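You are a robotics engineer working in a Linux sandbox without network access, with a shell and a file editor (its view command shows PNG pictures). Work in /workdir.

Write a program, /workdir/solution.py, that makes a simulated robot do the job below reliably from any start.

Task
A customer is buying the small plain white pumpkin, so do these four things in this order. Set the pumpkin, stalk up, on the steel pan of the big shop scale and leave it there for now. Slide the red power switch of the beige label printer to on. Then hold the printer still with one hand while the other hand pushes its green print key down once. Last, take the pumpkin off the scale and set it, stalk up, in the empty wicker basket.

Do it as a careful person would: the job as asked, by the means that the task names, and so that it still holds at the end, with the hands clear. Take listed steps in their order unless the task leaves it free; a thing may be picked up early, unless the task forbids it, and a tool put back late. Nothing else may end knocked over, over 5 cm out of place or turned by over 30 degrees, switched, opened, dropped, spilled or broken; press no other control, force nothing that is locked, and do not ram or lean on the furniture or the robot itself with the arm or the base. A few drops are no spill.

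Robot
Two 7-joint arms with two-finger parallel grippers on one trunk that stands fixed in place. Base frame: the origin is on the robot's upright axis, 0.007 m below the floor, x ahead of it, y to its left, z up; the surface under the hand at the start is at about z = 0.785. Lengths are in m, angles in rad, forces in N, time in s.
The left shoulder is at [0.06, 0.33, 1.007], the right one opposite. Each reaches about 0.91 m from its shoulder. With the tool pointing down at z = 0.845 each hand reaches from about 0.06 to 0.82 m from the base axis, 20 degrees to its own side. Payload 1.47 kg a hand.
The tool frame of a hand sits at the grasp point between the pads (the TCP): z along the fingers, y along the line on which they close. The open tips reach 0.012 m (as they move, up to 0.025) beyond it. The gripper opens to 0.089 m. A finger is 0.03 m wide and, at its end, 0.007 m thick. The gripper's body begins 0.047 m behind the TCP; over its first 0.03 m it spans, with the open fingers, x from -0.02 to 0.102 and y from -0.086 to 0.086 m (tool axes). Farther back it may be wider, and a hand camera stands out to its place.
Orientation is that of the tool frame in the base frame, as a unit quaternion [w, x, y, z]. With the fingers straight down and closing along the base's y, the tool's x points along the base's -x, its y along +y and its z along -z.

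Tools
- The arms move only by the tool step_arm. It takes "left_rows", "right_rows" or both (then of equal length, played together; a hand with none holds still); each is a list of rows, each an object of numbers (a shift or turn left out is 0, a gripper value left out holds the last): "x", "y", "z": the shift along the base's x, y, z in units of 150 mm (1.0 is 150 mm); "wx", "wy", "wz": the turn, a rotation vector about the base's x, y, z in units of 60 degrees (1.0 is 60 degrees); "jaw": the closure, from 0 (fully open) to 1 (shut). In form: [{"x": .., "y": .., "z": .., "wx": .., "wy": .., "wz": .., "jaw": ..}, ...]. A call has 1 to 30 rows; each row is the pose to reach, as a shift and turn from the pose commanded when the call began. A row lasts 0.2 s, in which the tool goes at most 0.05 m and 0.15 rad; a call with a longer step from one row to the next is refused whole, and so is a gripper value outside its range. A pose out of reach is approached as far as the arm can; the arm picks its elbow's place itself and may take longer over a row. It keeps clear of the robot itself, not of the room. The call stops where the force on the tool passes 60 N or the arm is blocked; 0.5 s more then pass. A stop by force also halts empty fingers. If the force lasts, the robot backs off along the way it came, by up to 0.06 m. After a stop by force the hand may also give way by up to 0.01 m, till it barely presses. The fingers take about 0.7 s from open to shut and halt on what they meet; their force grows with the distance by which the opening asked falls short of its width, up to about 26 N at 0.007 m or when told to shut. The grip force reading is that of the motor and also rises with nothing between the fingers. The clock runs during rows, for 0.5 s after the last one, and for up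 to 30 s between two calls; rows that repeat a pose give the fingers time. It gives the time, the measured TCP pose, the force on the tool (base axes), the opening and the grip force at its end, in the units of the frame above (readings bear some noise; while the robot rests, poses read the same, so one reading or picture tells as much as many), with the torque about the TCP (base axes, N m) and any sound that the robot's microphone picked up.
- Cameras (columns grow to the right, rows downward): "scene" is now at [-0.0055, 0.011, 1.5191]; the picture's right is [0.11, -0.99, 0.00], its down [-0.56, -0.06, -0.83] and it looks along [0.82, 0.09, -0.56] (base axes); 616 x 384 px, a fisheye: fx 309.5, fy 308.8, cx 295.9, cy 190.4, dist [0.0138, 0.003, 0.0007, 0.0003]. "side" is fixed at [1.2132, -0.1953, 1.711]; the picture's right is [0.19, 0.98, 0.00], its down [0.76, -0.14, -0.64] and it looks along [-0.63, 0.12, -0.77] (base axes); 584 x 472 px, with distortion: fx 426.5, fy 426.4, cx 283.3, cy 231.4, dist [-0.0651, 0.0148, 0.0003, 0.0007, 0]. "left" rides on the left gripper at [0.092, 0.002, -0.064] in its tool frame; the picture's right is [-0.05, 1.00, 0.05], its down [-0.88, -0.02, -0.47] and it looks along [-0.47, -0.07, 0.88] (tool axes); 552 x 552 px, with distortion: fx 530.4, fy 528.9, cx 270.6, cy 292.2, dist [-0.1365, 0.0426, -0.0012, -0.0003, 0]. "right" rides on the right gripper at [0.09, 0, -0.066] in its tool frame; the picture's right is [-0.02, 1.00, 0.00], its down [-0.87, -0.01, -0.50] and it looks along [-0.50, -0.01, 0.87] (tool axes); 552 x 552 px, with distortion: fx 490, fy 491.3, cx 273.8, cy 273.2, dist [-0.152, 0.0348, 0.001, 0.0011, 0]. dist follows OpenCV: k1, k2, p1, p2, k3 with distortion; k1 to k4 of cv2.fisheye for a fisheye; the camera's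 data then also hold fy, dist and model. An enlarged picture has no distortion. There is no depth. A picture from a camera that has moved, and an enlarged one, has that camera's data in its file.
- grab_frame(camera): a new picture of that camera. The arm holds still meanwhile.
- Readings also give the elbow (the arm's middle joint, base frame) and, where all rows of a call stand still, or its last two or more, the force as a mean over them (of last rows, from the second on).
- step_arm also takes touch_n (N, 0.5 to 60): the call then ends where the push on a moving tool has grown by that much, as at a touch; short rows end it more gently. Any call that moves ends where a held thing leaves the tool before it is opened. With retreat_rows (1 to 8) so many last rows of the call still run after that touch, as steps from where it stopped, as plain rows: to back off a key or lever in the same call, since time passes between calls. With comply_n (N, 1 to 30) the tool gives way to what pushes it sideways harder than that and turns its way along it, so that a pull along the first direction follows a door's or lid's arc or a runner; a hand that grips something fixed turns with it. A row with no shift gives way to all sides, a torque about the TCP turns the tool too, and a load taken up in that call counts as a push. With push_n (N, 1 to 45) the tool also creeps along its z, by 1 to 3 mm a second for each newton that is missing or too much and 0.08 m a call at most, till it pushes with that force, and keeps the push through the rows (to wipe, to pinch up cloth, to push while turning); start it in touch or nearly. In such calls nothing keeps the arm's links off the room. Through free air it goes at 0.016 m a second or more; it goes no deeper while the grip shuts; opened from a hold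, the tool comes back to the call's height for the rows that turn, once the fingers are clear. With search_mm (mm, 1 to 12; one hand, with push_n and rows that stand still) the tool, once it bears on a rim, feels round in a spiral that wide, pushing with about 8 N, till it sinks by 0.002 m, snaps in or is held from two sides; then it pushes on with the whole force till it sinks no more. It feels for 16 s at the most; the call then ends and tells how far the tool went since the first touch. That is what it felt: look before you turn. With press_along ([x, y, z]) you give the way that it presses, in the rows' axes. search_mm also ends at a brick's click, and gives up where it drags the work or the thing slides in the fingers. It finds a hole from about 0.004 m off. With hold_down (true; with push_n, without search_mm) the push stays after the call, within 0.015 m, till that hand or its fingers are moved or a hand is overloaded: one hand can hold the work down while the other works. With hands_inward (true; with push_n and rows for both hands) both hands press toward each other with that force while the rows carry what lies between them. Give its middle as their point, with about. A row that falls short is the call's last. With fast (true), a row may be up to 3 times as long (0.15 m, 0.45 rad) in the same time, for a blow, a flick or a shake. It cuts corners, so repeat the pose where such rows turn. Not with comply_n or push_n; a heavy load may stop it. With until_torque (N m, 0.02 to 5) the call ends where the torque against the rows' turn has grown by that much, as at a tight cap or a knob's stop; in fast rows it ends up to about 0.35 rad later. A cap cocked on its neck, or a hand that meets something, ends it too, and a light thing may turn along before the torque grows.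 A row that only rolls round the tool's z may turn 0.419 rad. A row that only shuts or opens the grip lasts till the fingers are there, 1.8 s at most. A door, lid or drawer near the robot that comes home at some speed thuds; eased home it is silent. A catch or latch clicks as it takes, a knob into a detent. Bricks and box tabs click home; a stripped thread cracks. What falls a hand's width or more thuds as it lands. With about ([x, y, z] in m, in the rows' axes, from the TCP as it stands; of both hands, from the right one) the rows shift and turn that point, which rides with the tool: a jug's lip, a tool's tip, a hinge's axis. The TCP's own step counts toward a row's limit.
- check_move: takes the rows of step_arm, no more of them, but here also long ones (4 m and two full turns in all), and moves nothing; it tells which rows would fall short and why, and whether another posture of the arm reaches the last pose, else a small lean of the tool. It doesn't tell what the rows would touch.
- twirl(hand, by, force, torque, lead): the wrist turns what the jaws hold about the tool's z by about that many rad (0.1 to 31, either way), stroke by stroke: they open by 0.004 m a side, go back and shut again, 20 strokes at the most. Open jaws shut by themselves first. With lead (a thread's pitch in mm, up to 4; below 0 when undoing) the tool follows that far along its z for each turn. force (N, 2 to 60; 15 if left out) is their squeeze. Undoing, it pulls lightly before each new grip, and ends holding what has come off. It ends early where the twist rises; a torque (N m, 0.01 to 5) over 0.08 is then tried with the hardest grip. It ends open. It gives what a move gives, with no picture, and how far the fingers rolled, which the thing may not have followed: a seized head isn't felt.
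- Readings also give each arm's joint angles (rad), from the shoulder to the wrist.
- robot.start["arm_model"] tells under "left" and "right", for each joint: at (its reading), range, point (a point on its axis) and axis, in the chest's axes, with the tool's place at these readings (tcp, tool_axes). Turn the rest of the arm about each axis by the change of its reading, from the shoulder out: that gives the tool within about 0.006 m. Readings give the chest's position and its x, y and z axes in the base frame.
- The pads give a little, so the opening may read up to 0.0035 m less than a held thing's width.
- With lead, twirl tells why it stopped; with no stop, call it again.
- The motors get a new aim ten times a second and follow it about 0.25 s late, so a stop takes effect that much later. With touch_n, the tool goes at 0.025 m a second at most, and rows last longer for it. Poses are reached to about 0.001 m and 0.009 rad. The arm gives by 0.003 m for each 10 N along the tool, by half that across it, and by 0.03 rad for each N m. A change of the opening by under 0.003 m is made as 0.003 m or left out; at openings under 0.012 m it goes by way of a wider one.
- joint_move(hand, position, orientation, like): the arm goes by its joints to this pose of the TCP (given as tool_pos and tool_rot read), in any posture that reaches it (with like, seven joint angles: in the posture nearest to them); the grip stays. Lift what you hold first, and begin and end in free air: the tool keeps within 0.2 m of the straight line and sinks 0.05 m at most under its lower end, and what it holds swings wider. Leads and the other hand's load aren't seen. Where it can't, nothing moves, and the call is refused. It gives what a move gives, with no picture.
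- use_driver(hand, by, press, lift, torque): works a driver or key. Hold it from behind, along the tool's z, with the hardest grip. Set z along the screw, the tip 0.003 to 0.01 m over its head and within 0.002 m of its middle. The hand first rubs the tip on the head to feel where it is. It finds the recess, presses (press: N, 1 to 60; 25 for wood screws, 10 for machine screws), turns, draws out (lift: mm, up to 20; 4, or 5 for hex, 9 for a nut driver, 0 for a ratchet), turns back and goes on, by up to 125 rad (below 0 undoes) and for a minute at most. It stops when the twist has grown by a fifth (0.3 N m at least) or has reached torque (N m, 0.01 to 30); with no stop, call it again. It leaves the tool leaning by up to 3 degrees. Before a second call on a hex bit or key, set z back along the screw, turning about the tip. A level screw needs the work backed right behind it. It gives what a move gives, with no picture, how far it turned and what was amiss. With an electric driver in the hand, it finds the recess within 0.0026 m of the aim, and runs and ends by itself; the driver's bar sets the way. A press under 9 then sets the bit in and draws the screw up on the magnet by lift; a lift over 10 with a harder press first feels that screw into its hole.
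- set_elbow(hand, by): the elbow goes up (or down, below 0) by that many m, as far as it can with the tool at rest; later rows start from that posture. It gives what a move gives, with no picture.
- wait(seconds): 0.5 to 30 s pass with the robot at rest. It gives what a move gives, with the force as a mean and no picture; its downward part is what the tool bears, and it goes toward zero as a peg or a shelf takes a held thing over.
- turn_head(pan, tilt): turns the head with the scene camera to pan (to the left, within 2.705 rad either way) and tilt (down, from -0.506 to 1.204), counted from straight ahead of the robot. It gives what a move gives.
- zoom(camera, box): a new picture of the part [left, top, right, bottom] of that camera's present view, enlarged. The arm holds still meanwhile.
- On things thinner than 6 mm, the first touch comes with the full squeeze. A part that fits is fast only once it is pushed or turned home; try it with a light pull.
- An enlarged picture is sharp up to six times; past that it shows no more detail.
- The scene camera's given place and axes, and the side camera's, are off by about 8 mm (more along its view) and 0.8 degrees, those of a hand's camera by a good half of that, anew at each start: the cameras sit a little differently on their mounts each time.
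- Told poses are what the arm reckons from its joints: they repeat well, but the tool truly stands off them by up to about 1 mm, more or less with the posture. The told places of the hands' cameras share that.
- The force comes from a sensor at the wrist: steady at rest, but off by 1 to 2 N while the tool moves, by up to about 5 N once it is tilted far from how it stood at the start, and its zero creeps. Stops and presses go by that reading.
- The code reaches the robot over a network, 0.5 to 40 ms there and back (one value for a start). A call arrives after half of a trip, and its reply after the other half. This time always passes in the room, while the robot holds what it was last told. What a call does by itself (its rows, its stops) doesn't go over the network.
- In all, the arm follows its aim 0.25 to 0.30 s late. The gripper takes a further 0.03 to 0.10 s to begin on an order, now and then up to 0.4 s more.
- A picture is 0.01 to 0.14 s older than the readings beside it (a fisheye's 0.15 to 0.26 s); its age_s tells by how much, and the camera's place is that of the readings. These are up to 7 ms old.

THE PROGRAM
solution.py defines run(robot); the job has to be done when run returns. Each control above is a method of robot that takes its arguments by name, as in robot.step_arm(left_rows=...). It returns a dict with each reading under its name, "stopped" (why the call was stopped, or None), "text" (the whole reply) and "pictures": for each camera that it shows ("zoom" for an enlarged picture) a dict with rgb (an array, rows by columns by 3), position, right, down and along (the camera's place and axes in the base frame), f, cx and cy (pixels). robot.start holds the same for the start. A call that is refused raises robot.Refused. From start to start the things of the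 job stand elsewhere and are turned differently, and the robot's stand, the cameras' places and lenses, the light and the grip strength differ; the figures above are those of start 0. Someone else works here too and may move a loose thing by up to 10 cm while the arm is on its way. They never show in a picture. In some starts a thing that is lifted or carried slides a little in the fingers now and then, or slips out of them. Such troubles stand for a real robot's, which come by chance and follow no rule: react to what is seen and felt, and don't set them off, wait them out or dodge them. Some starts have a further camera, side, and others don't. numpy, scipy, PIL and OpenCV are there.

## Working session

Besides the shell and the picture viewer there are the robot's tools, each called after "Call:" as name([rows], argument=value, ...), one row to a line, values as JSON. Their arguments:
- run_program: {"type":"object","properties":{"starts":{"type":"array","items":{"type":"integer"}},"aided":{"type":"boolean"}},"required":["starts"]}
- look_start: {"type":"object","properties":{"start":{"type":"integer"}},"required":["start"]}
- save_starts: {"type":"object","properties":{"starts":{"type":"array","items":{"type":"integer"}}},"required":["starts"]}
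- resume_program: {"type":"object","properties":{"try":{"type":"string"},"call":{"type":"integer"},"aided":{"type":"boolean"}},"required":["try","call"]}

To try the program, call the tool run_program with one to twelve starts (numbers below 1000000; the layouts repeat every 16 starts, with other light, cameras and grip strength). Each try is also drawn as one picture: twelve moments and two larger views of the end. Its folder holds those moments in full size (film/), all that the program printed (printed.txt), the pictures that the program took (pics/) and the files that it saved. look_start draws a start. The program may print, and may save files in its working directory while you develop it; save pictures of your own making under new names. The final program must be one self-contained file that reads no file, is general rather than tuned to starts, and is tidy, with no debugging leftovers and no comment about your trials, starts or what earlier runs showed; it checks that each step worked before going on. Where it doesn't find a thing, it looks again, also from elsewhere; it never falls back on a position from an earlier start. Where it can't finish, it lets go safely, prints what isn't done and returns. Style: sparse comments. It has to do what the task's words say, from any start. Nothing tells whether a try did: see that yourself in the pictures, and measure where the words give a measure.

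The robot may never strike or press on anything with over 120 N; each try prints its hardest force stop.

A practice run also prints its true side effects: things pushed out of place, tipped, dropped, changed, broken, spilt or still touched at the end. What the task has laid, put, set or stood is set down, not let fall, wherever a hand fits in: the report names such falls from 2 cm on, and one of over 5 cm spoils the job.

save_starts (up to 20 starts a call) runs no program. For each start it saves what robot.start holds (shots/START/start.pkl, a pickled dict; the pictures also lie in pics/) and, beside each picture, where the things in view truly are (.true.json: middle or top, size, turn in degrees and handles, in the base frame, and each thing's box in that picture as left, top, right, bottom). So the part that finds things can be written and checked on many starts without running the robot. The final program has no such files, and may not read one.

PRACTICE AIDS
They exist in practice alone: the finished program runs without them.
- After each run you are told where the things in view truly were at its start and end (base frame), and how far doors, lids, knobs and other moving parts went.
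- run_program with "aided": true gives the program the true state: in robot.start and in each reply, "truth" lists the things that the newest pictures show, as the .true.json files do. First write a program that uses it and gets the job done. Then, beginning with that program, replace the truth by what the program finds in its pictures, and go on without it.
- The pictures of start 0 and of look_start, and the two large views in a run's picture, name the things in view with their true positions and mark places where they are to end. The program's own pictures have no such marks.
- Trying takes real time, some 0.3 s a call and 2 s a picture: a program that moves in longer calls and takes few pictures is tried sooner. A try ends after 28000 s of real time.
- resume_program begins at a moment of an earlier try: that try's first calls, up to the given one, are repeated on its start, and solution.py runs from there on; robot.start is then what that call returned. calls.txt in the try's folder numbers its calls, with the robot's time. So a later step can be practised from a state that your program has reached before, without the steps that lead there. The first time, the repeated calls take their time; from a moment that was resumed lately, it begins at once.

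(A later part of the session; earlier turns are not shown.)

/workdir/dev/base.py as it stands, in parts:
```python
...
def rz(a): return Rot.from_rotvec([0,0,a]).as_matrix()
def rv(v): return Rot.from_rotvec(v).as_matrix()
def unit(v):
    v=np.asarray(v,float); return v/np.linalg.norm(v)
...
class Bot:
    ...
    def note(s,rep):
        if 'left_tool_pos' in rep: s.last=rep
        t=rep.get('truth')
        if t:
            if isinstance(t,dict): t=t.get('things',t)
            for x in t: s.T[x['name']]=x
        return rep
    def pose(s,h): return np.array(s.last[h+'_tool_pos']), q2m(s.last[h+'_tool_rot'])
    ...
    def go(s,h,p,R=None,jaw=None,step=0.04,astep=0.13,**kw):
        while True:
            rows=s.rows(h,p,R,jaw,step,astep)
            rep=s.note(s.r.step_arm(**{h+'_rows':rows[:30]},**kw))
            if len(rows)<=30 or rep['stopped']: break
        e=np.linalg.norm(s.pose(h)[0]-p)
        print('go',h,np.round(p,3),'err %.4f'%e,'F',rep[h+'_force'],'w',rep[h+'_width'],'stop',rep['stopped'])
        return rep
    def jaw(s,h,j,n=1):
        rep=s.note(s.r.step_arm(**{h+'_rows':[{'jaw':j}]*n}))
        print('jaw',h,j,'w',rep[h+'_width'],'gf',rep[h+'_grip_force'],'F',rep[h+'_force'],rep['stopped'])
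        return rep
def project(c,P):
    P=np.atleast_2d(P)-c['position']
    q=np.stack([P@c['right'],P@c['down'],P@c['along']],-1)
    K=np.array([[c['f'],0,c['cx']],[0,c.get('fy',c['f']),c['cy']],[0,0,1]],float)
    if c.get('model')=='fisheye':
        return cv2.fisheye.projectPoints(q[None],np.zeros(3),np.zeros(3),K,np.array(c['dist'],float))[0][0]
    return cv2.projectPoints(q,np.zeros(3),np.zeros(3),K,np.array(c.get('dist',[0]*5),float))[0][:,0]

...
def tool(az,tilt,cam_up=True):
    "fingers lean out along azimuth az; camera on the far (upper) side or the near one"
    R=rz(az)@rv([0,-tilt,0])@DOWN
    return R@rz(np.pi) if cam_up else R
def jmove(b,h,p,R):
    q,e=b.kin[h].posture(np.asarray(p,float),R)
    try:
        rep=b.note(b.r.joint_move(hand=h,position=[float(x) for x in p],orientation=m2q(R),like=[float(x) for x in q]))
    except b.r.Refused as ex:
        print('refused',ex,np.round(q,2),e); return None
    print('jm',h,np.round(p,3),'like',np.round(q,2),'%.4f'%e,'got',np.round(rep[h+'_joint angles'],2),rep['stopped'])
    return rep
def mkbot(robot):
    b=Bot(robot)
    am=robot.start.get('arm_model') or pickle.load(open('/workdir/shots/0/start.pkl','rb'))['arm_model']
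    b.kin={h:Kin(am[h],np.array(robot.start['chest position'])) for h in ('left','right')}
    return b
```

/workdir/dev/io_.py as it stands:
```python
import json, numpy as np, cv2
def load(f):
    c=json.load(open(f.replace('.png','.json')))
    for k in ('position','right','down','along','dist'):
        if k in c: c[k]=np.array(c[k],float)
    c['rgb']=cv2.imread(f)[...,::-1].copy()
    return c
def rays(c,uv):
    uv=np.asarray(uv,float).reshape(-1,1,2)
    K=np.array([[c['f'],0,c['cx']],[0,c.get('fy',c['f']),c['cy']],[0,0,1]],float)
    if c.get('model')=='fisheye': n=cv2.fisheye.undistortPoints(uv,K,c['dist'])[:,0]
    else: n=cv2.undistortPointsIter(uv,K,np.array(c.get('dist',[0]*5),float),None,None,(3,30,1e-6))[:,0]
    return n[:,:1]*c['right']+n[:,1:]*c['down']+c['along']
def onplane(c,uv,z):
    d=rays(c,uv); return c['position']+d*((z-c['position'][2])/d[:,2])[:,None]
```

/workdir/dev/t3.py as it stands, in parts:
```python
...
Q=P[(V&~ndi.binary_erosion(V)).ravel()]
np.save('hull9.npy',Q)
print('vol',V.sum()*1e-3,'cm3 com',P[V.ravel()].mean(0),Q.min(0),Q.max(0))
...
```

View /workdir/dev/m.png

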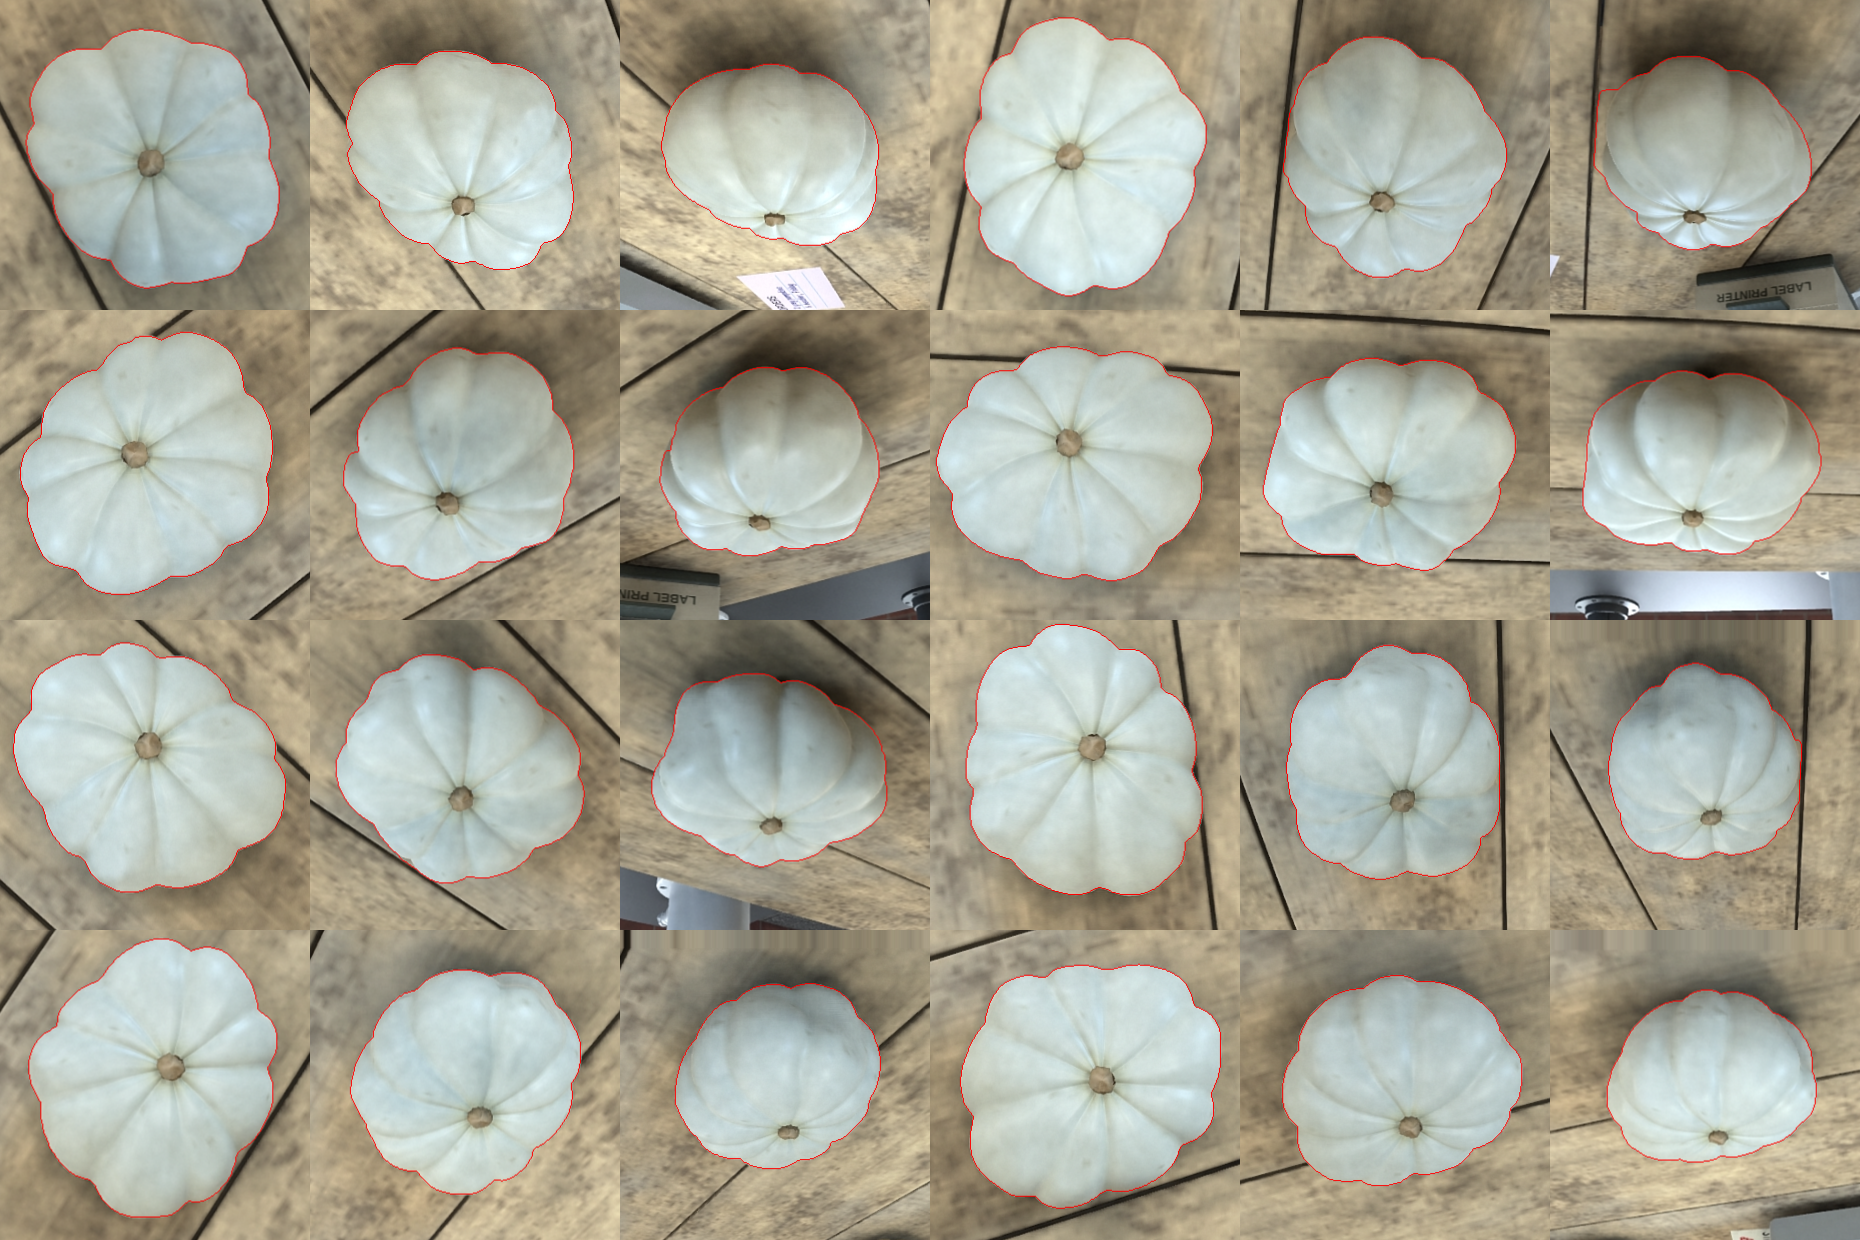

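```bash
cd /workdir && cat >> dev/base.py <<'E'
def sidezoom(b,P,w=45,cam='side'):
    c=b.cams[cam]; u,v=project(c,np.asarray(P))[0]
    H,W=c['rgb'].shape[:2]
    u=np.clip(u,w,W-w); v=np.clip(v,w,H-w)
    return b.note(b.r.zoom(camera=cam,box=[int(u-w),int(v-w),int(u+w),int(v+w)]))
E
cat dev/base.py > solution.py; cat >> solution.py <<'E'
def run(robot):
    b=mkbot(robot); b.cams=robot.start['pictures']
    T=b.T['white pumpkin']; c=np.array(T['centre']); az=np.radians((T['yaw']-15+90+70)%180-70)
    jmove(b,'left',[0.3,0.55,1.15],tool(0.7,0))
    R=tool(az,0)
    jmove(b,'right',c+[0,0,0.25],R)
    b.go('right',c+[0,0,0.05],R)
    f0=b.last['right_force'][2]
    for i in range(30):
        rep=b.note(robot.step_arm(right_rows=[{'z':-0.002/0.15}]))
        print('%.4f'%(rep['right_tool_pos'][2]-c[2]),rep['right_force'],rep['right_width'],rep['right_grip_force'],rep['stopped'])
        if rep['right_force'][2]-f0>45 or rep['stopped']: break
    sidezoom(b,c); b.note(robot.grab_frame(camera='right')); print(b.T['white pumpkin'])
    b.jaw('right',1,3)
    b.go('right',b.pose('right')[0]+[0,0,0.03],R,step=0.005)
    print(robot.wait(seconds=2)['right_force'])
    sidezoom(b,c); b.note(robot.grab_frame(camera='right')); print(b.T['white pumpkin'])
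E
```

```text
(no output)
```

Call:
run_program(starts=[9,0], aided=true)

```text
start 9: the program ran to its end; ended at 35 s after 39 calls; force stops 0; side effects: white is still touched; picture: runs/005_start9/film.png
truly, at the start (base frame, m): white pumpkin middle [0.409, -0.144, 0.84], turned -167.0 degrees; shop scale pan top [0.834, -0.017, 0.918], turned -93.0 degrees; power switch of the label printer middle [0.269, 0.068, 0.896], slid to 0.0 (shut 0.0, open 0.017); label printer middle [0.284, 0.133, 0.846], turned 32.0 degrees; print key middle [0.336, 0.11, 0.895], slid to -0.0 (shut 0.0, open 0.004); basket top [0.37, 0.529, 0.815], turned -93.0 degrees; lid of the label printer middle [0.255, 0.18, 0.891], turned to -0.0 degrees (shut 0.0, open 105.0); shop scale tare button middle [0.658, -0.071, 0.875], slid to -0.0 (shut 0.0, open 0.002); wicker basket middle [0.37, 0.529, 0.87], turned -93.0 degrees
truly, at the end (base frame, m): white pumpkin middle [0.409, -0.144, 0.841], turned -165.0 degrees; shop scale pan top [0.834, -0.017, 0.918], turned -93.0 degrees; power switch of the label printer middle [0.269, 0.068, 0.896], slid to 0.0 (shut 0.0, open 0.017); label printer middle [0.284, 0.133, 0.846], turned 32.0 degrees; print key middle [0.336, 0.11, 0.895], slid to -0.0 (shut 0.0, open 0.004); basket top [0.37, 0.529, 0.815], turned -93.0 degrees; shop scale tare button middle [0.658, -0.071, 0.875], slid to -0.0 (shut 0.0, open 0.002); price ticket middle [0.693, -0.195, 0.807], turned -13.0 degrees; wicker basket middle [0.37, 0.529, 0.87], turned -93.0 degrees; order card middle [0.551, 0.135, 0.807], turned -104.0 degrees; striped squash middle [0.655, -0.345, 0.847], turned -129.0 degrees; lid of the label printer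 middle [0.255, 0.18, 0.891], turned to -0.0 degrees (shut 0.0, open 105.0); rubber stamp middle [0.544, 0.42, 0.848], turned -61.0 degrees; price ticket middle [0.564, -0.547, 0.807], turned -69.0 degrees; shop scale middle [0.813, -0.016, 1.028], turned -93.0 degrees
truly, parts that move: power switch of the label printer slides from 0 (shut) to 17 (open) mm: 0 at the start, 0 to 0 on the way, 0 at the end; print key slides from 0 (shut) to 4 (open) mm: -0 at the start, -0 to -0 on the way, -0 at the end; lid of the label printer turns from 0 (shut) to 105 (open) degrees: -0 at the start, -0 to -0 on the way, -0 at the end; shop scale tare button slides from 0 (shut) to 2 (open) mm: -0 at the start, -0 to -0 on the way, -0 at the end
jm left [0.3  0.55 1.15] like [-0.73 -0.47 -0.01  1.96 -0.    1.65 -0.04] 0.0000 got [-0.71 -0.47 -0.02  1.96 -0.01  1.65 -0.03] None
jm right [ 0.409 -0.144  1.09 ] like [ 0.5  -0.28 -0.01  1.98 -0.    1.44 -1.04] 0.0000 got [ 0.5  -0.28 -0.01  1.98 -0.    1.44 -1.04] None
go right [ 0.409 -0.144  0.89 ] err 0.0007 F [-0.1, 0.6, -0.1] w 0.0888 stop None
0.0487 [-0.2, 0.1, -0.1] 0.0888 0.0 None
0.0465 [0.0, 0.1, -0.2] 0.0888 0.0 None
0.0438 [0.1, 0.0, 0.1] 0.0888 0.1 None
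0.0420 [0.0, 0.0, -0.2] 0.0888 0.2 None
0.0407 [-0.1, 0.0, 0.1] 0.0888 0.1 None
0.0388 [-0.2, 0.1, 0.0] 0.0888 0.1 None
0.0367 [0.0, 0.2, 0.0] 0.0888 0.0 None
0.0347 [0.0, 0.3, -0.1] 0.0888 0.1 None
0.0324 [-0.2, 0.1, -0.1] 0.0888 0.0 None
0.0305 [-0.2, 0.0, 0.1] 0.0888 0.1 None
0.0283 [0.0, 0.1, 0.2] 0.0888 0.0 None
0.0263 [-0.2, 0.1, 0.0] 0.0888 0.0 None
0.0241 [-0.1, 0.0, 0.0] 0.0888 0.0 None
0.0223 [-0.2, 0.0, 0.3] 0.0888 0.2 None
0.0222 [-1.0, -0.3, 3.7] 0.0892 0.7 None
0.0223 [-1.2, -0.9, 6.9] 0.0892 0.6 None
0.0222 [-1.2, 0.3, 8.2] 0.0892 0.1 None
0.0220 [-2.4, -0.6, 12.0] 0.0892 0.5 None
0.0216 [-2.3, -1.1, 15.3] 0.0892 0.4 None
0.0215 [-2.6, -1.1, 18.3] 0.0897 0.5 None
0.0213 [-2.6, -2.2, 22.0] 0.0897 1.0 None
0.0212 [-4.1, -3.3, 26.7] 0.0897 0.2 None
0.0211 [-5.2, -1.8, 28.0] 0.0897 0.7 None
0.0208 [-3.7, -1.7, 30.1] 0.0897 0.9 None
0.0206 [-5.1, -3.2, 34.5] 0.0897 0.7 None
0.0206 [-6.4, -3.8, 38.5] 0.0899 1.3 None
0.0204 [-4.9, -2.7, 40.3] 0.0897 0.9 None
0.0202 [-5.2, -3.1, 43.9] 0.0899 1.1 None
0.0201 [-7.3, -4.3, 48.3] 0.0899 1.7 None
{'name': 'white pumpkin', 'centre': [0.419, -0.139, 0.84], 'size': [0.096, 0.107, 0.068], 'yaw': -166.0, 'tilt': 7, 'foot_top_z': [0.799, 0.88]}
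jaw right 1 w 0.0897 gf 28.0 F [-7.7, -4.5, 48.9] None
go right [ 0.418 -0.139  0.89 ] err 0.0305 F [0.1, 0.4, -1.6] w 0.0897 stop None
[-0.1, 0.2, -2.5]
{'name': 'white pumpkin', 'centre': [0.409, -0.144, 0.841], 'size': [0.096, 0.107, 0.068], 'yaw': -165.0, 'tilt': 11, 'foot_top_z': [0.797, 0.886]}

start 0: the program ran to its end; ended at 36 s after 40 calls; force stops 0; side effects: white is still touched; picture: runs/005_start0/film.png
truly, at the start (base frame, m): white pumpkin middle [0.413, -0.33, 0.818], turned -29.0 degrees; shop scale pan top [0.831, -0.178, 0.893], turned -90.0 degrees; power switch of the label printer middle [0.428, -0.141, 0.872], slid to 0.0 (shut 0.0, open 0.016); label printer middle [0.38, -0.098, 0.824], turned 93.0 degrees; print key middle [0.423, -0.065, 0.871], slid to -0.0 (shut 0.0, open 0.004); basket top [0.335, 0.287, 0.794], turned 90.0 degrees; lid of the label printer middle [0.326, -0.101, 0.867], turned to -0.0 degrees (shut 0.0, open 105.0); wicker basket middle [0.335, 0.287, 0.847], turned 90.0 degrees; ink pad middle [0.574, 0.108, 0.793], turned -132.0 degrees; rubber stamp middle [0.563, 0.227, 0.825], turned -35.0 degrees; order card middle [0.548, -0.047, 0.786], turned -101.0 degrees; lid of the ink pad middle [0.629, 0.059, 0.787], turned to 180.0 degrees (shut 0.0, open 180.0)
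truly, at the end (base frame, m): white pumpkin middle [0.414, -0.33, 0.848], turned -28.0 degrees; shop scale pan top [0.831, -0.178, 0.893], turned -90.0 degrees; power switch of the label printer middle [0.428, -0.141, 0.872], slid to 0.0 (shut 0.0, open 0.016); label printer middle [0.38, -0.098, 0.824], turned 93.0 degrees; print key middle [0.423, -0.065, 0.871], slid to -0.0 (shut 0.0, open 0.004); basket top [0.335, 0.287, 0.794], turned 90.0 degrees; acorn squash middle [0.396, -0.552, 0.837], turned -54.0 degrees; lid of the label printer middle [0.326, -0.101, 0.867], turned to -0.0 degrees (shut 0.0, open 105.0); shop scale tare button middle [0.664, -0.24, 0.851], slid to -0.0 (shut 0.0, open 0.002); striped squash middle [0.643, -0.487, 0.825], turned -84.0 degrees; price ticket middle [0.704, -0.358, 0.786], turned -10.0 degrees; order card middle [0.548, -0.047, 0.786], turned -101.0 degrees; lid middle [0.605, 0.661, 0.894], turned -90.0 degrees; wicker basket middle [0.335, 0.287, 0.847], turned 90.0 degrees; price ticket middle [0.599, -0.707, 0.786], turned -66.0 degrees; enamel mug middle [0.554, 0.407, 0.826], turned -4.0 degrees
truly, parts that move: power switch of the label printer slides from 0 (shut) to 16 (open) mm: 0 at the start, 0 to 0 on the way, 0 at the end; print key slides from 0 (shut) to 4 (open) mm: -0 at the start, -0 to -0 on the way, -0 at the end; lid of the label printer turns from 0 (shut) to 105 (open) degrees: -0 at the start, -0 to -0 on the way, -0 at the end; lid of the ink pad turns from 0 (shut) to 180 (open) degrees: 180 at the start, 180 to 180 on the way, 180 at the end; shop scale tare button slides from 0 (shut) to 2 (open) mm: -0 at the start, -0 to -0 on the way, -0 at the end
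jm left [0.3  0.55 1.15] like [-0.73 -0.47 -0.01  1.96 -0.    1.65 -0.04] 0.0000 got [-0.7  -0.47 -0.03  1.96 -0.02  1.65 -0.02] None
jm right [ 0.413 -0.33   1.068] like [ 0.01 -0.43 -0.01  2.17 -0.    1.4  -0.8 ] 0.0000 got [ 0.01 -0.43 -0.01  2.17 -0.    1.4  -0.8 ] None
go right [ 0.413 -0.33   0.868] err 0.0008 F [-0.2, -0.5, 0.1] w 0.0888 stop None
0.0485 [0.1, -0.8, 0.0] 0.0888 0.0 None
0.0465 [0.2, -0.3, 0.2] 0.0888 0.1 None
0.0441 [0.2, -0.4, -0.2] 0.0888 0.0 None
0.0423 [0.1, -0.3, 0.1] 0.0888 0.1 None
0.0410 [0.2, -0.1, 0.0] 0.0888 0.1 None
0.0387 [-0.2, -0.2, 0.1] 0.0888 0.0 None
0.0368 [0.0, -0.5, 0.1] 0.0888 0.1 None
0.0349 [-0.2, -0.1, 0.3] 0.0888 0.0 None
0.0328 [-0.1, -0.4, 0.2] 0.0888 0.1 None
0.0306 [0.2, -0.7, 0.1] 0.0888 0.1 None
0.0285 [-0.1, -0.3, 0.0] 0.0888 0.1 None
0.0263 [0.1, -0.4, 0.2] 0.0888 0.0 None
0.0243 [0.2, -0.3, 0.1] 0.0888 0.1 None
0.0221 [0.2, -0.4, 0.2] 0.0888 0.1 None
0.0205 [0.1, 0.1, 0.6] 0.0888 0.1 None
0.0185 [-0.1, 0.2, 0.8] 0.0888 0.2 None
0.0161 [-0.2, -0.1, -0.1] 0.0888 0.1 None
0.0150 [-0.2, -0.4, 0.2] 0.0888 0.0 None
0.0126 [0.2, -0.1, 0.0] 0.0888 0.1 None
0.0105 [0.0, -0.4, 0.0] 0.0888 0.0 None
0.0086 [0.5, -0.2, 0.5] 0.0888 0.1 None
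0.0063 [0.3, -0.6, 0.2] 0.0888 0.1 None
0.0043 [-0.1, -0.8, 0.4] 0.0888 0.0 None
0.0019 [0.4, -0.3, 0.1] 0.0888 0.0 None
0.0011 [0.0, -0.7, -0.2] 0.0888 0.0 None
-0.0010 [0.2, -0.2, 0.2] 0.0888 0.2 None
-0.0033 [0.2, -0.4, 0.3] 0.0888 0.0 None
-0.0057 [0.4, -0.5, 0.0] 0.0888 0.2 None
-0.0075 [0.3, -0.6, 0.2] 0.0888 0.1 None
-0.0097 [0.2, -0.2, -0.1] 0.0888 0.1 None
{'name': 'white pumpkin', 'centre': [0.414, -0.331, 0.818], 'size': [0.093, 0.104, 0.066], 'yaw': -28.0, 'tilt': 7, 'foot_top_z': [0.778, 0.857]}
jaw right 1 w 0.088 gf 26.2 F [0.7, 0.1, 0.0] None
go right [ 0.413 -0.33   0.839] err 0.0004 F [0.4, -0.4, -2.3] w 0.088 stop None
[0.4, -0.4, -2.4]
{'name': 'white pumpkin', 'centre': [0.414, -0.33, 0.848], 'size': [0.093, 0.104, 0.066], 'yaw': -28.0, 'tilt': 7, 'foot_top_z': [0.809, 0.887]}
```

```bash
cd /workdir && cat dev/base.py > solution.py; cat >> solution.py <<'E'
def run(robot):
    b=mkbot(robot); b.cams=robot.start['pictures']
    import builtins
    T=b.T['white pumpkin']; c=np.array(T['centre']); zt=b.T['label printer']['foot_top_z'][0]
    az=np.radians((T['yaw']-15+90+70)%180-70)
    jmove(b,'left',[0.3,0.55,1.15],tool(0.7,0))
    jmove(b,'right',c+[0,0,0.25],tool(az,0))
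    out=[]
    for e in (0,10,20,30,40,-15,-30,-40):
        for da in (-16,-8,0,8,16,24):
            T=b.T['white pumpkin']; c=np.array(T['centre'])
            n=np.radians(T['yaw']+165+da)
            R=rv(np.radians(e)*np.array([np.sin(n),-np.cos(n),0]))@tool(az+(n+np.pi/2-az+np.pi/2)%np.pi-np.pi/2,0)
            p=c.copy()
            low=min((p+R@[0,s*0.0515,0.013])[2] for s in (1,-1))
            p-=R[:,2]*max(0,zt+0.003-low)/-R[2,2]
            b.go('right',p-R[:,2]*0.06,R)
            rep=b.go('right',p,R,step=0.005,touch_n=6)
            w=None
            if not rep['stopped']:
                w=b.jaw('right',1,2)['right_width']
                b.jaw('right',0,2)
            b.go('right',p-R[:,2]*0.06,R,step=0.01)
            b.note(robot.grab_frame(camera='right')); T2=b.T['white pumpkin']
            out.append((e,da,w,T2['yaw']-T['yaw'],T2['tilt']))
    print('\n'*3)
    for o in out: print(*o,end=' | ' if o[1]!=24 else '\n')
E
```

```text
(no output)
```

Call:
run_program(starts=[13], aided=true)

```text
start 13: the program ran to its end; ended at 430 s after 290 calls; force stops 0; side effects: none; picture: runs/006_start13/film.png
truly, at the start (base frame, m): white pumpkin middle [0.35, -0.344, 0.744], turned 169.0 degrees; shop scale pan top [0.81, -0.154, 0.813], turned -86.0 degrees; power switch of the label printer middle [0.369, -0.124, 0.794], slid to -0.0 (shut 0.0, open 0.015); label printer middle [0.317, -0.094, 0.75], turned 105.0 degrees; print key middle [0.35, -0.056, 0.793], slid to -0.0 (shut 0.0, open 0.004); basket top [0.347, 0.282, 0.722], turned -86.0 degrees; lid of the label printer middle [0.27, -0.107, 0.79], turned to -0.0 degrees (shut 0.0, open 105.0); rubber stamp middle [0.511, 0.203, 0.751], turned -54.0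 degrees; wicker basket middle [0.347, 0.282, 0.771], turned -86.0 degrees; lid middle [0.508, -0.528, 0.814], turned -136.0 degrees; ink pad middle [0.584, 0.115, 0.722], turned -57.0 degrees; order card middle [0.545, -0.048, 0.715], turned -97.0 degrees
truly, at the end (base frame, m): white pumpkin middle [0.355, -0.34, 0.744], turned 162.0 degrees; shop scale pan top [0.81, -0.154, 0.813], turned -86.0 degrees; power switch of the label printer middle [0.369, -0.124, 0.794], slid to -0.0 (shut 0.0, open 0.015); label printer middle [0.317, -0.094, 0.75], turned 105.0 degrees; print key middle [0.35, -0.056, 0.793], slid to -0.0 (shut 0.0, open 0.004); basket top [0.347, 0.282, 0.722], turned -86.0 degrees; lid middle [0.508, -0.528, 0.814], turned -136.0 degrees; seed tub middle [0.508, -0.528, 0.765], turned -136.0 degrees; lid of the label printer middle [0.27, -0.107, 0.79], turned to -0.0 degrees (shut 0.0, open 105.0); shop scale tare button middle [0.661, -0.219, 0.775], slid to -0.0 (shut 0.0, open 0.002); striped squash middle [0.687, -0.425, 0.751], turned -118.0 degrees; price ticket middle [0.703, -0.325, 0.715], turned -6.0 degrees; order card middle [0.545, -0.048, 0.715], turned -97.0 degrees; price ticket middle [0.625, -0.649, 0.715], turned -62.0 degrees; acorn squash middle [0.723, -0.586, 0.762], turned -151.0 degrees; shop scale middle [0.791, -0.155, 0.912], turned -86.0 degrees
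truly, parts that move: power switch of the label printer slides from 0 (shut) to 15 (open) mm: -0 at the start, -0 to -0 on the way, -0 at the end; print key slides from 0 (shut) to 4 (open) mm: -0 at the start, -0 to -0 on the way, -0 at the end; lid of the label printer turns from 0 (shut) to 105 (open) degrees: -0 at the start, -0 to -0 on the way, -0 at the end; shop scale tare button slides from 0 (shut) to 2 (open) mm: -0 at the start, -0 to -0 on the way, -0 at the end
4 stop None
go right [ 0.405 -0.371  0.807] err 0.0010 F [0.5, 0.1, 0.5] w 0.0884 stop None
go right [ 0.373 -0.35   0.761] err 0.0009 F [0.0, 0.4, 0.3] w 0.0884 stop None
jaw right 1 w 0.0756 gf 20.5 F [0.1, 0.3, 0.3] None
jaw right 0 w 0.0887 gf 0.1 F [0.1, 0.3, 0.2] None
go right [ 0.405 -0.371  0.807] err 0.0007 F [0.3, 0.2, 0.1] w 0.0887 stop None
go right [ 0.409 -0.364  0.807] err 0.0010 F [0.1, 0.4, 0.0] w 0.0887 stop None
go right [ 0.374 -0.348  0.761] err 0.0005 F [0.4, 0.0, 0.2] w 0.0887 stop None
jaw right 1 w 0.0592 gf 20.1 F [1.3, 0.9, 5.3] stopped in row 2 (right hand): the held thing left the tool; the commanded pose is now the measured one
jaw right 0 w 0.0884 gf 0.0 F [0.2, 0.3, 0.2] None
go right [ 0.409 -0.364  0.807] err 0.0024 F [0.0, 0.5, 0.1] w 0.0884 stop None
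go right [ 0.411 -0.357  0.807] err 0.0011 F [-0.1, 0.0, 0.2] w 0.0884 stop None
go right [ 0.374 -0.346  0.761] err 0.0009 F [0.5, 0.4, 0.3] w 0.0884 stop None
jaw right 1 w 0.0628 gf 18.1 F [1.7, 0.0, 10.1] None
jaw right 0 w 0.0887 gf 0.0 F [0.1, 0.5, 0.1] None
go right [ 0.411 -0.357  0.807] err 0.0069 F [0.1, 0.3, 0.1] w 0.0887 stop None
go right [ 0.41  -0.348  0.807] err 0.0008 F [0.1, 0.3, 0.0] w 0.0887 stop None
go right [ 0.372 -0.343  0.761] err 0.0004 F [0.1, 0.3, 0.1] w 0.0884 stop None
jaw right 1 w 0.0616 gf 20.0 F [1.4, -0.1, 12.3] None
jaw right 0 w 0.0887 gf 0.0 F [0.1, 0.0, 0.2] None
go right [ 0.41  -0.348  0.807] err 0.0066 F [0.3, 0.4, 0.1] w 0.0887 stop None




0 -16 0.0848 -1.0 7 | 0 -8 0.0821 -1.0 7 | 0 0 0.0808 0.0 7 | 0 8 0.0832 1.0 7 | 0 16 0.0848 0.0 7 | 0 24 0.0848 0.0 7
10 -16 0.0844 -1.0 7 | 10 -8 0.0824 0.0 7 | 10 0 0.0808 1.0 7 | 10 8 0.0824 0.0 7 | 10 16 0.0832 0.0 7 | 10 24 0.0828 0.0 7
20 -16 0.0832 0.0 7 | 20 -8 0.0805 -1.0 7 | 20 0 0.0799 0.0 7 | 20 8 0.0805 2.0 7 | 20 16 0.0812 0.0 7 | 20 24 0.0808 0.0 7
30 -16 0.0785 0.0 7 | 30 -8 0.0792 0.0 7 | 30 0 0.0772 0.0 7 | 30 8 0.0749 0.0 7 | 30 16 0.074 0.0 7 | 30 24 0.0749 0.0 7
40 -16 0.0652 -2.0 7 | 40 -8 0.0648 -1.0 7 | 40 0 0.0641 -2.0 7 | 40 8 0.0648 -2.0 7 | 40 16 0.0661 0.0 7 | 40 24 0.0652 2.0 7
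-15 -16 0.0821 -1.0 7 | -15 -8 0.0815 -1.0 7 | -15 0 0.0812 0.0 7 | -15 8 0.0841 0.0 7 | -15 16 0.0851 1.0 7 | -15 24 0.0857 0.0 7
-30 -16 0.0821 -1.0 7 | -30 -8 0.0812 0.0 7 | -30 0 0.0799 1.0 7 | -30 8 0.0821 0.0 7 | -30 16 0.0835 1.0 7 | -30 24 0.0844 0.0 7
-40 -16 0.0756 -1.0 7 | -40 -8 0.0752 -1.0 7 | -40 0 0.0756 0.0 7 | -40 8 0.0592 1.0 7 | -40 16 0.0628 0.0 7 | -40 24 0.0616 -1.0 7
```

```bash
cd /workdir/dev && cat > t4.py <<'E'
from base import *
Q=np.load('hull9.npy')-[0.409,-0.144,0.8061]
Q=Q@rz(np.radians(-2))   # x = +n
im=np.full((520,1860,3),255,np.uint8)
S=5000
def dr(P,ox,oy,col):
    for a,b in P: cv2.circle(im,(int(ox+a*S),int(oy-b*S)),1,col,-1)
for o,col in ((-0.02,(255,0,0)),(0,(0,0,0)),(0.02,(0,0,255))):
    P=Q[abs(Q[:,1]-o)<0.015][:,[0,2]]
    h=cv2.convexHull(P.astype(np.float32))[:,0]
    cv2.polylines(im,[np.int32(np.c_[310+h[:,0]*S,450-h[:,1]*S])],True,col,1)
for z in range(0,80,10): cv2.line(im,(0,450-z*5),(1240,450-z*5),(200,200,200)); cv2.putText(im,str(z),(2,448-z*5),0,0.4,(0,0,0))
h=cv2.convexHull(Q[:,[1,2]].astype(np.float32))[:,0]
cv2.polylines(im,[np.int32(np.c_[930+h[:,0]*S,450-h[:,1]*S])],True,(0,0,0),1)
S=4300
for q in Q[np.argsort(Q[:,2])]:
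    v=int(np.clip((q[2]-0.02)/0.055*255,0,255)); col=cv2.applyColorMap(np.uint8([[v]]),cv2.COLORMAP_JET)[0,0]
    cv2.circle(im,(int(1550+q[0]*S),int(260-q[1]*S)),3,tuple(map(int,col)),-1)
cv2.imwrite('m.png',im)
for z in np.arange(0.01,0.07,0.004):
    print('%.3f'%z,*['| %6.1f %6.1f'%tuple(1000*f(Q[(abs(Q[:,1]-o)<0.015)&(abs(Q[:,2]-z)<0.001),0]) for f in (np.min,np.max)) for o in (-0.02,-0.01,0,0.01,0.02)])
E
python3 t4.py
```

```text
0.010 |  -36.8   36.5 |  -38.2   36.5 |  -38.3   36.8 |  -38.3   36.8 |  -38.3   36.8
0.014 |  -39.8   39.6 |  -40.2   39.9 |  -40.5   39.9 |  -40.5   39.9 |  -40.5   39.8
0.018 |  -41.8   42.7 |  -42.2   42.7 |  -42.5   42.7 |  -42.5   42.7 |  -42.5   42.7
0.022 |  -42.8   44.6 |  -43.2   44.6 |  -44.3   44.5 |  -44.3   43.8 |  -44.3   43.8
0.026 |  -44.8   45.7 |  -44.8   45.7 |  -45.4   45.5 |  -45.4   44.8 |  -45.4   44.8
0.030 |  -45.8   46.6 |  -45.8   46.6 |  -46.4   46.5 |  -46.4   45.9 |  -46.4   45.8
0.034 |  -45.8   46.6 |  -46.2   46.9 |  -46.4   46.9 |  -46.4   46.9 |  -46.4   46.8
0.038 |  -46.7   45.7 |  -46.7   46.9 |  -46.7   46.9 |  -46.3   46.9 |  -46.3   46.8
0.042 |  -46.7   45.5 |  -46.7   45.9 |  -46.7   45.9 |  -46.2   45.9 |  -46.2   45.8
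0.046 |  -45.7   43.7 |  -45.7   44.0 |  -45.7   44.7 |  -45.2   44.7 |  -45.2   44.7
0.050 |  -44.8   41.7 |  -44.8   42.0 |  -44.8   42.0 |  -44.3   42.0 |  -44.3   41.8
0.054 |  -43.7   38.6 |  -43.7   38.9 |  -43.7   38.9 |  -42.2   38.9 |  -42.2   38.8
0.058 |  -41.6   33.6 |  -41.6   33.6 |  -41.6   33.8 |  -39.2   33.8 |  -39.2   33.8
0.062 |  -37.7   28.3 |  -37.7   29.1 |  -37.7   29.1 |  -36.0   29.1 |  -35.2   27.8
0.066 |  -31.7   23.3 |  -31.7   23.3 |  -31.7   23.3 |  -29.9   23.2 |  -28.3   20.8
```

View /workdir/dev/m.png

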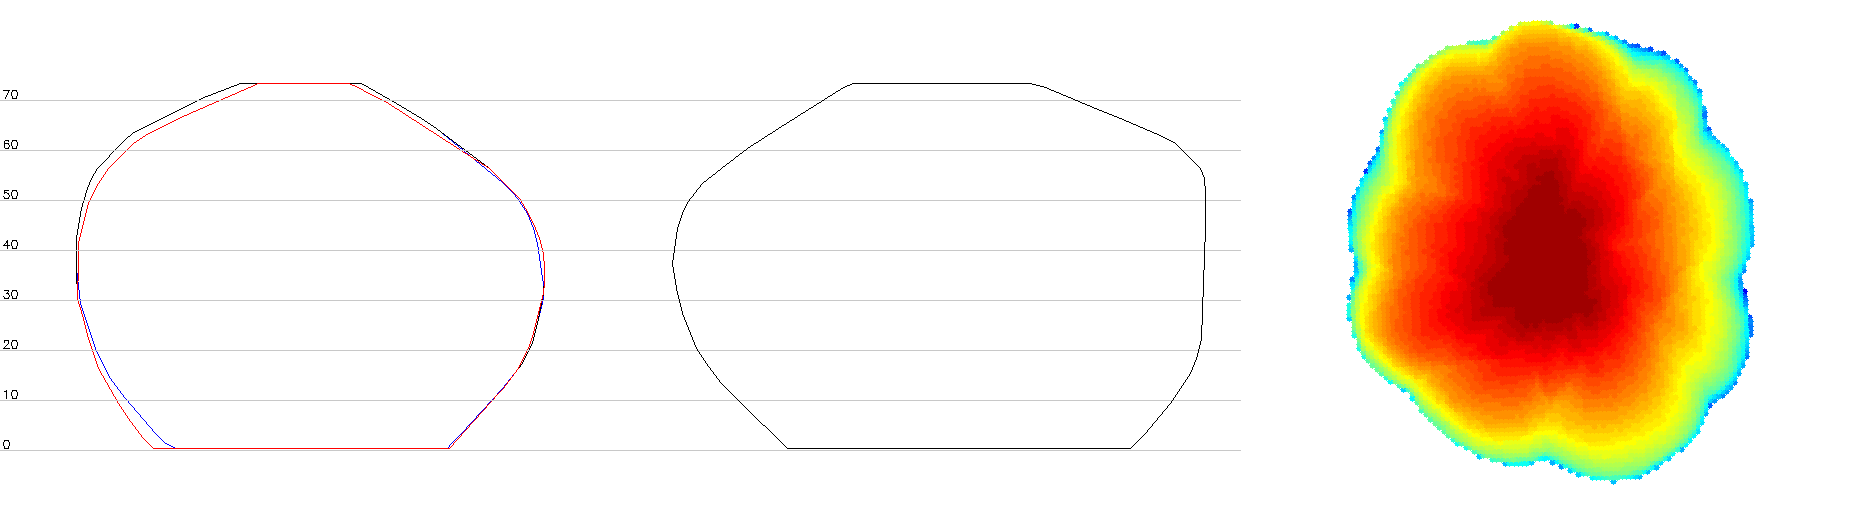

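```bash
cd /workdir
cat dev/base.py > solution.py; cat >> solution.py <<'E'
def run(robot):
    b=mkbot(robot); b.cams=robot.start['pictures']
    S=b.T['power switch of the label printer']; s=np.array(S['centre']); ax=unit(S['axis']); k=np.array(b.T['print key']['centre'])
    top=b.T['label printer']['foot_top_z'][1]; u=np.array([ax[1],-ax[0],0])
    az=(np.arctan2(ax[1],ax[0])+np.pi/2+1.0)%np.pi-1.0
    R=tool(az,0); out=[]
    jmove(b,'left',[0.3,0.55,1.15],tool(0.7,0))
    jmove(b,'right',s+[0,0,0.25],R)
    b.jaw('right',1)
    for name,p in (('top',(s+k)/2-u*0.03-ax*0.005),('switch',s),('lid',s-u*0.11+ax*0.02)):
        b.go('right',[p[0],p[1],top+0.065],R)
        b.go('right',[p[0],p[1],top+0.01],R,step=0.001,touch_n=2)
        out.append('%s %.4f %s'%(name,b.pose('right')[0][2]-top,b.last['right_force']))
        b.go('right',[p[0],p[1],top+0.065],R)
    p=s-ax*0.018; b.go('right',[p[0],p[1],top+0.065],R); p[2]=top+0.03
    b.go('right',p,R,step=0.005,touch_n=4)
    sidezoom(b,s,30)
    for i in range(17):
        d=ax*0.002/0.15
        rep=b.note(robot.step_arm(right_rows=[{'x':d[0],'y':d[1]}]))
        f=np.array(rep['right_force'])@ax
        out.append('%.1f:%.1f'%((b.pose('right')[0]-s)@ax*1000,f))
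        if f<-20: break
    sidezoom(b,s,30)
    b.go('right',p,R); b.go('right',p+[0,0,0.04],R)
    b.go('right',[k[0],k[1],top+0.07],R); b.go('right',[k[0],k[1],top+0.042],R)
    out.append('\nkey')
    for i in range(22):
        rep=b.note(robot.step_arm(right_rows=[{'z':-0.001/0.15}]))
        out.append('%.1f:%.1f'%((b.pose('right')[0][2]-top)*1000,rep['right_force'][2]))
        ex=[l for l in rep['text'].split('\n') if 'ound' in l or 'heard' in l]
        out+=ex
        if rep['right_force'][2]>20: break
    sidezoom(b,k,30)
    b.go('right',[k[0],k[1],top+0.2],R); b.note(robot.wait(seconds=2))
    sidezoom(b,k,40)
    print('\n'*1500); print(*out)
E
sed -i "s/^        print('go'/        V and print('go'/; s/^        print('jaw'/        V and print('jaw'/; s/^    print('jm'/    V and print('jm'/; s/^DOWN =/V=0\nDOWN =/" dev/base.py solution.py; sed -i "s/print('\\\\n'\*1500); //" solution.py; tail -2 solution.py
```

```text
    sidezoom(b,k,40)
    print(*out)
```

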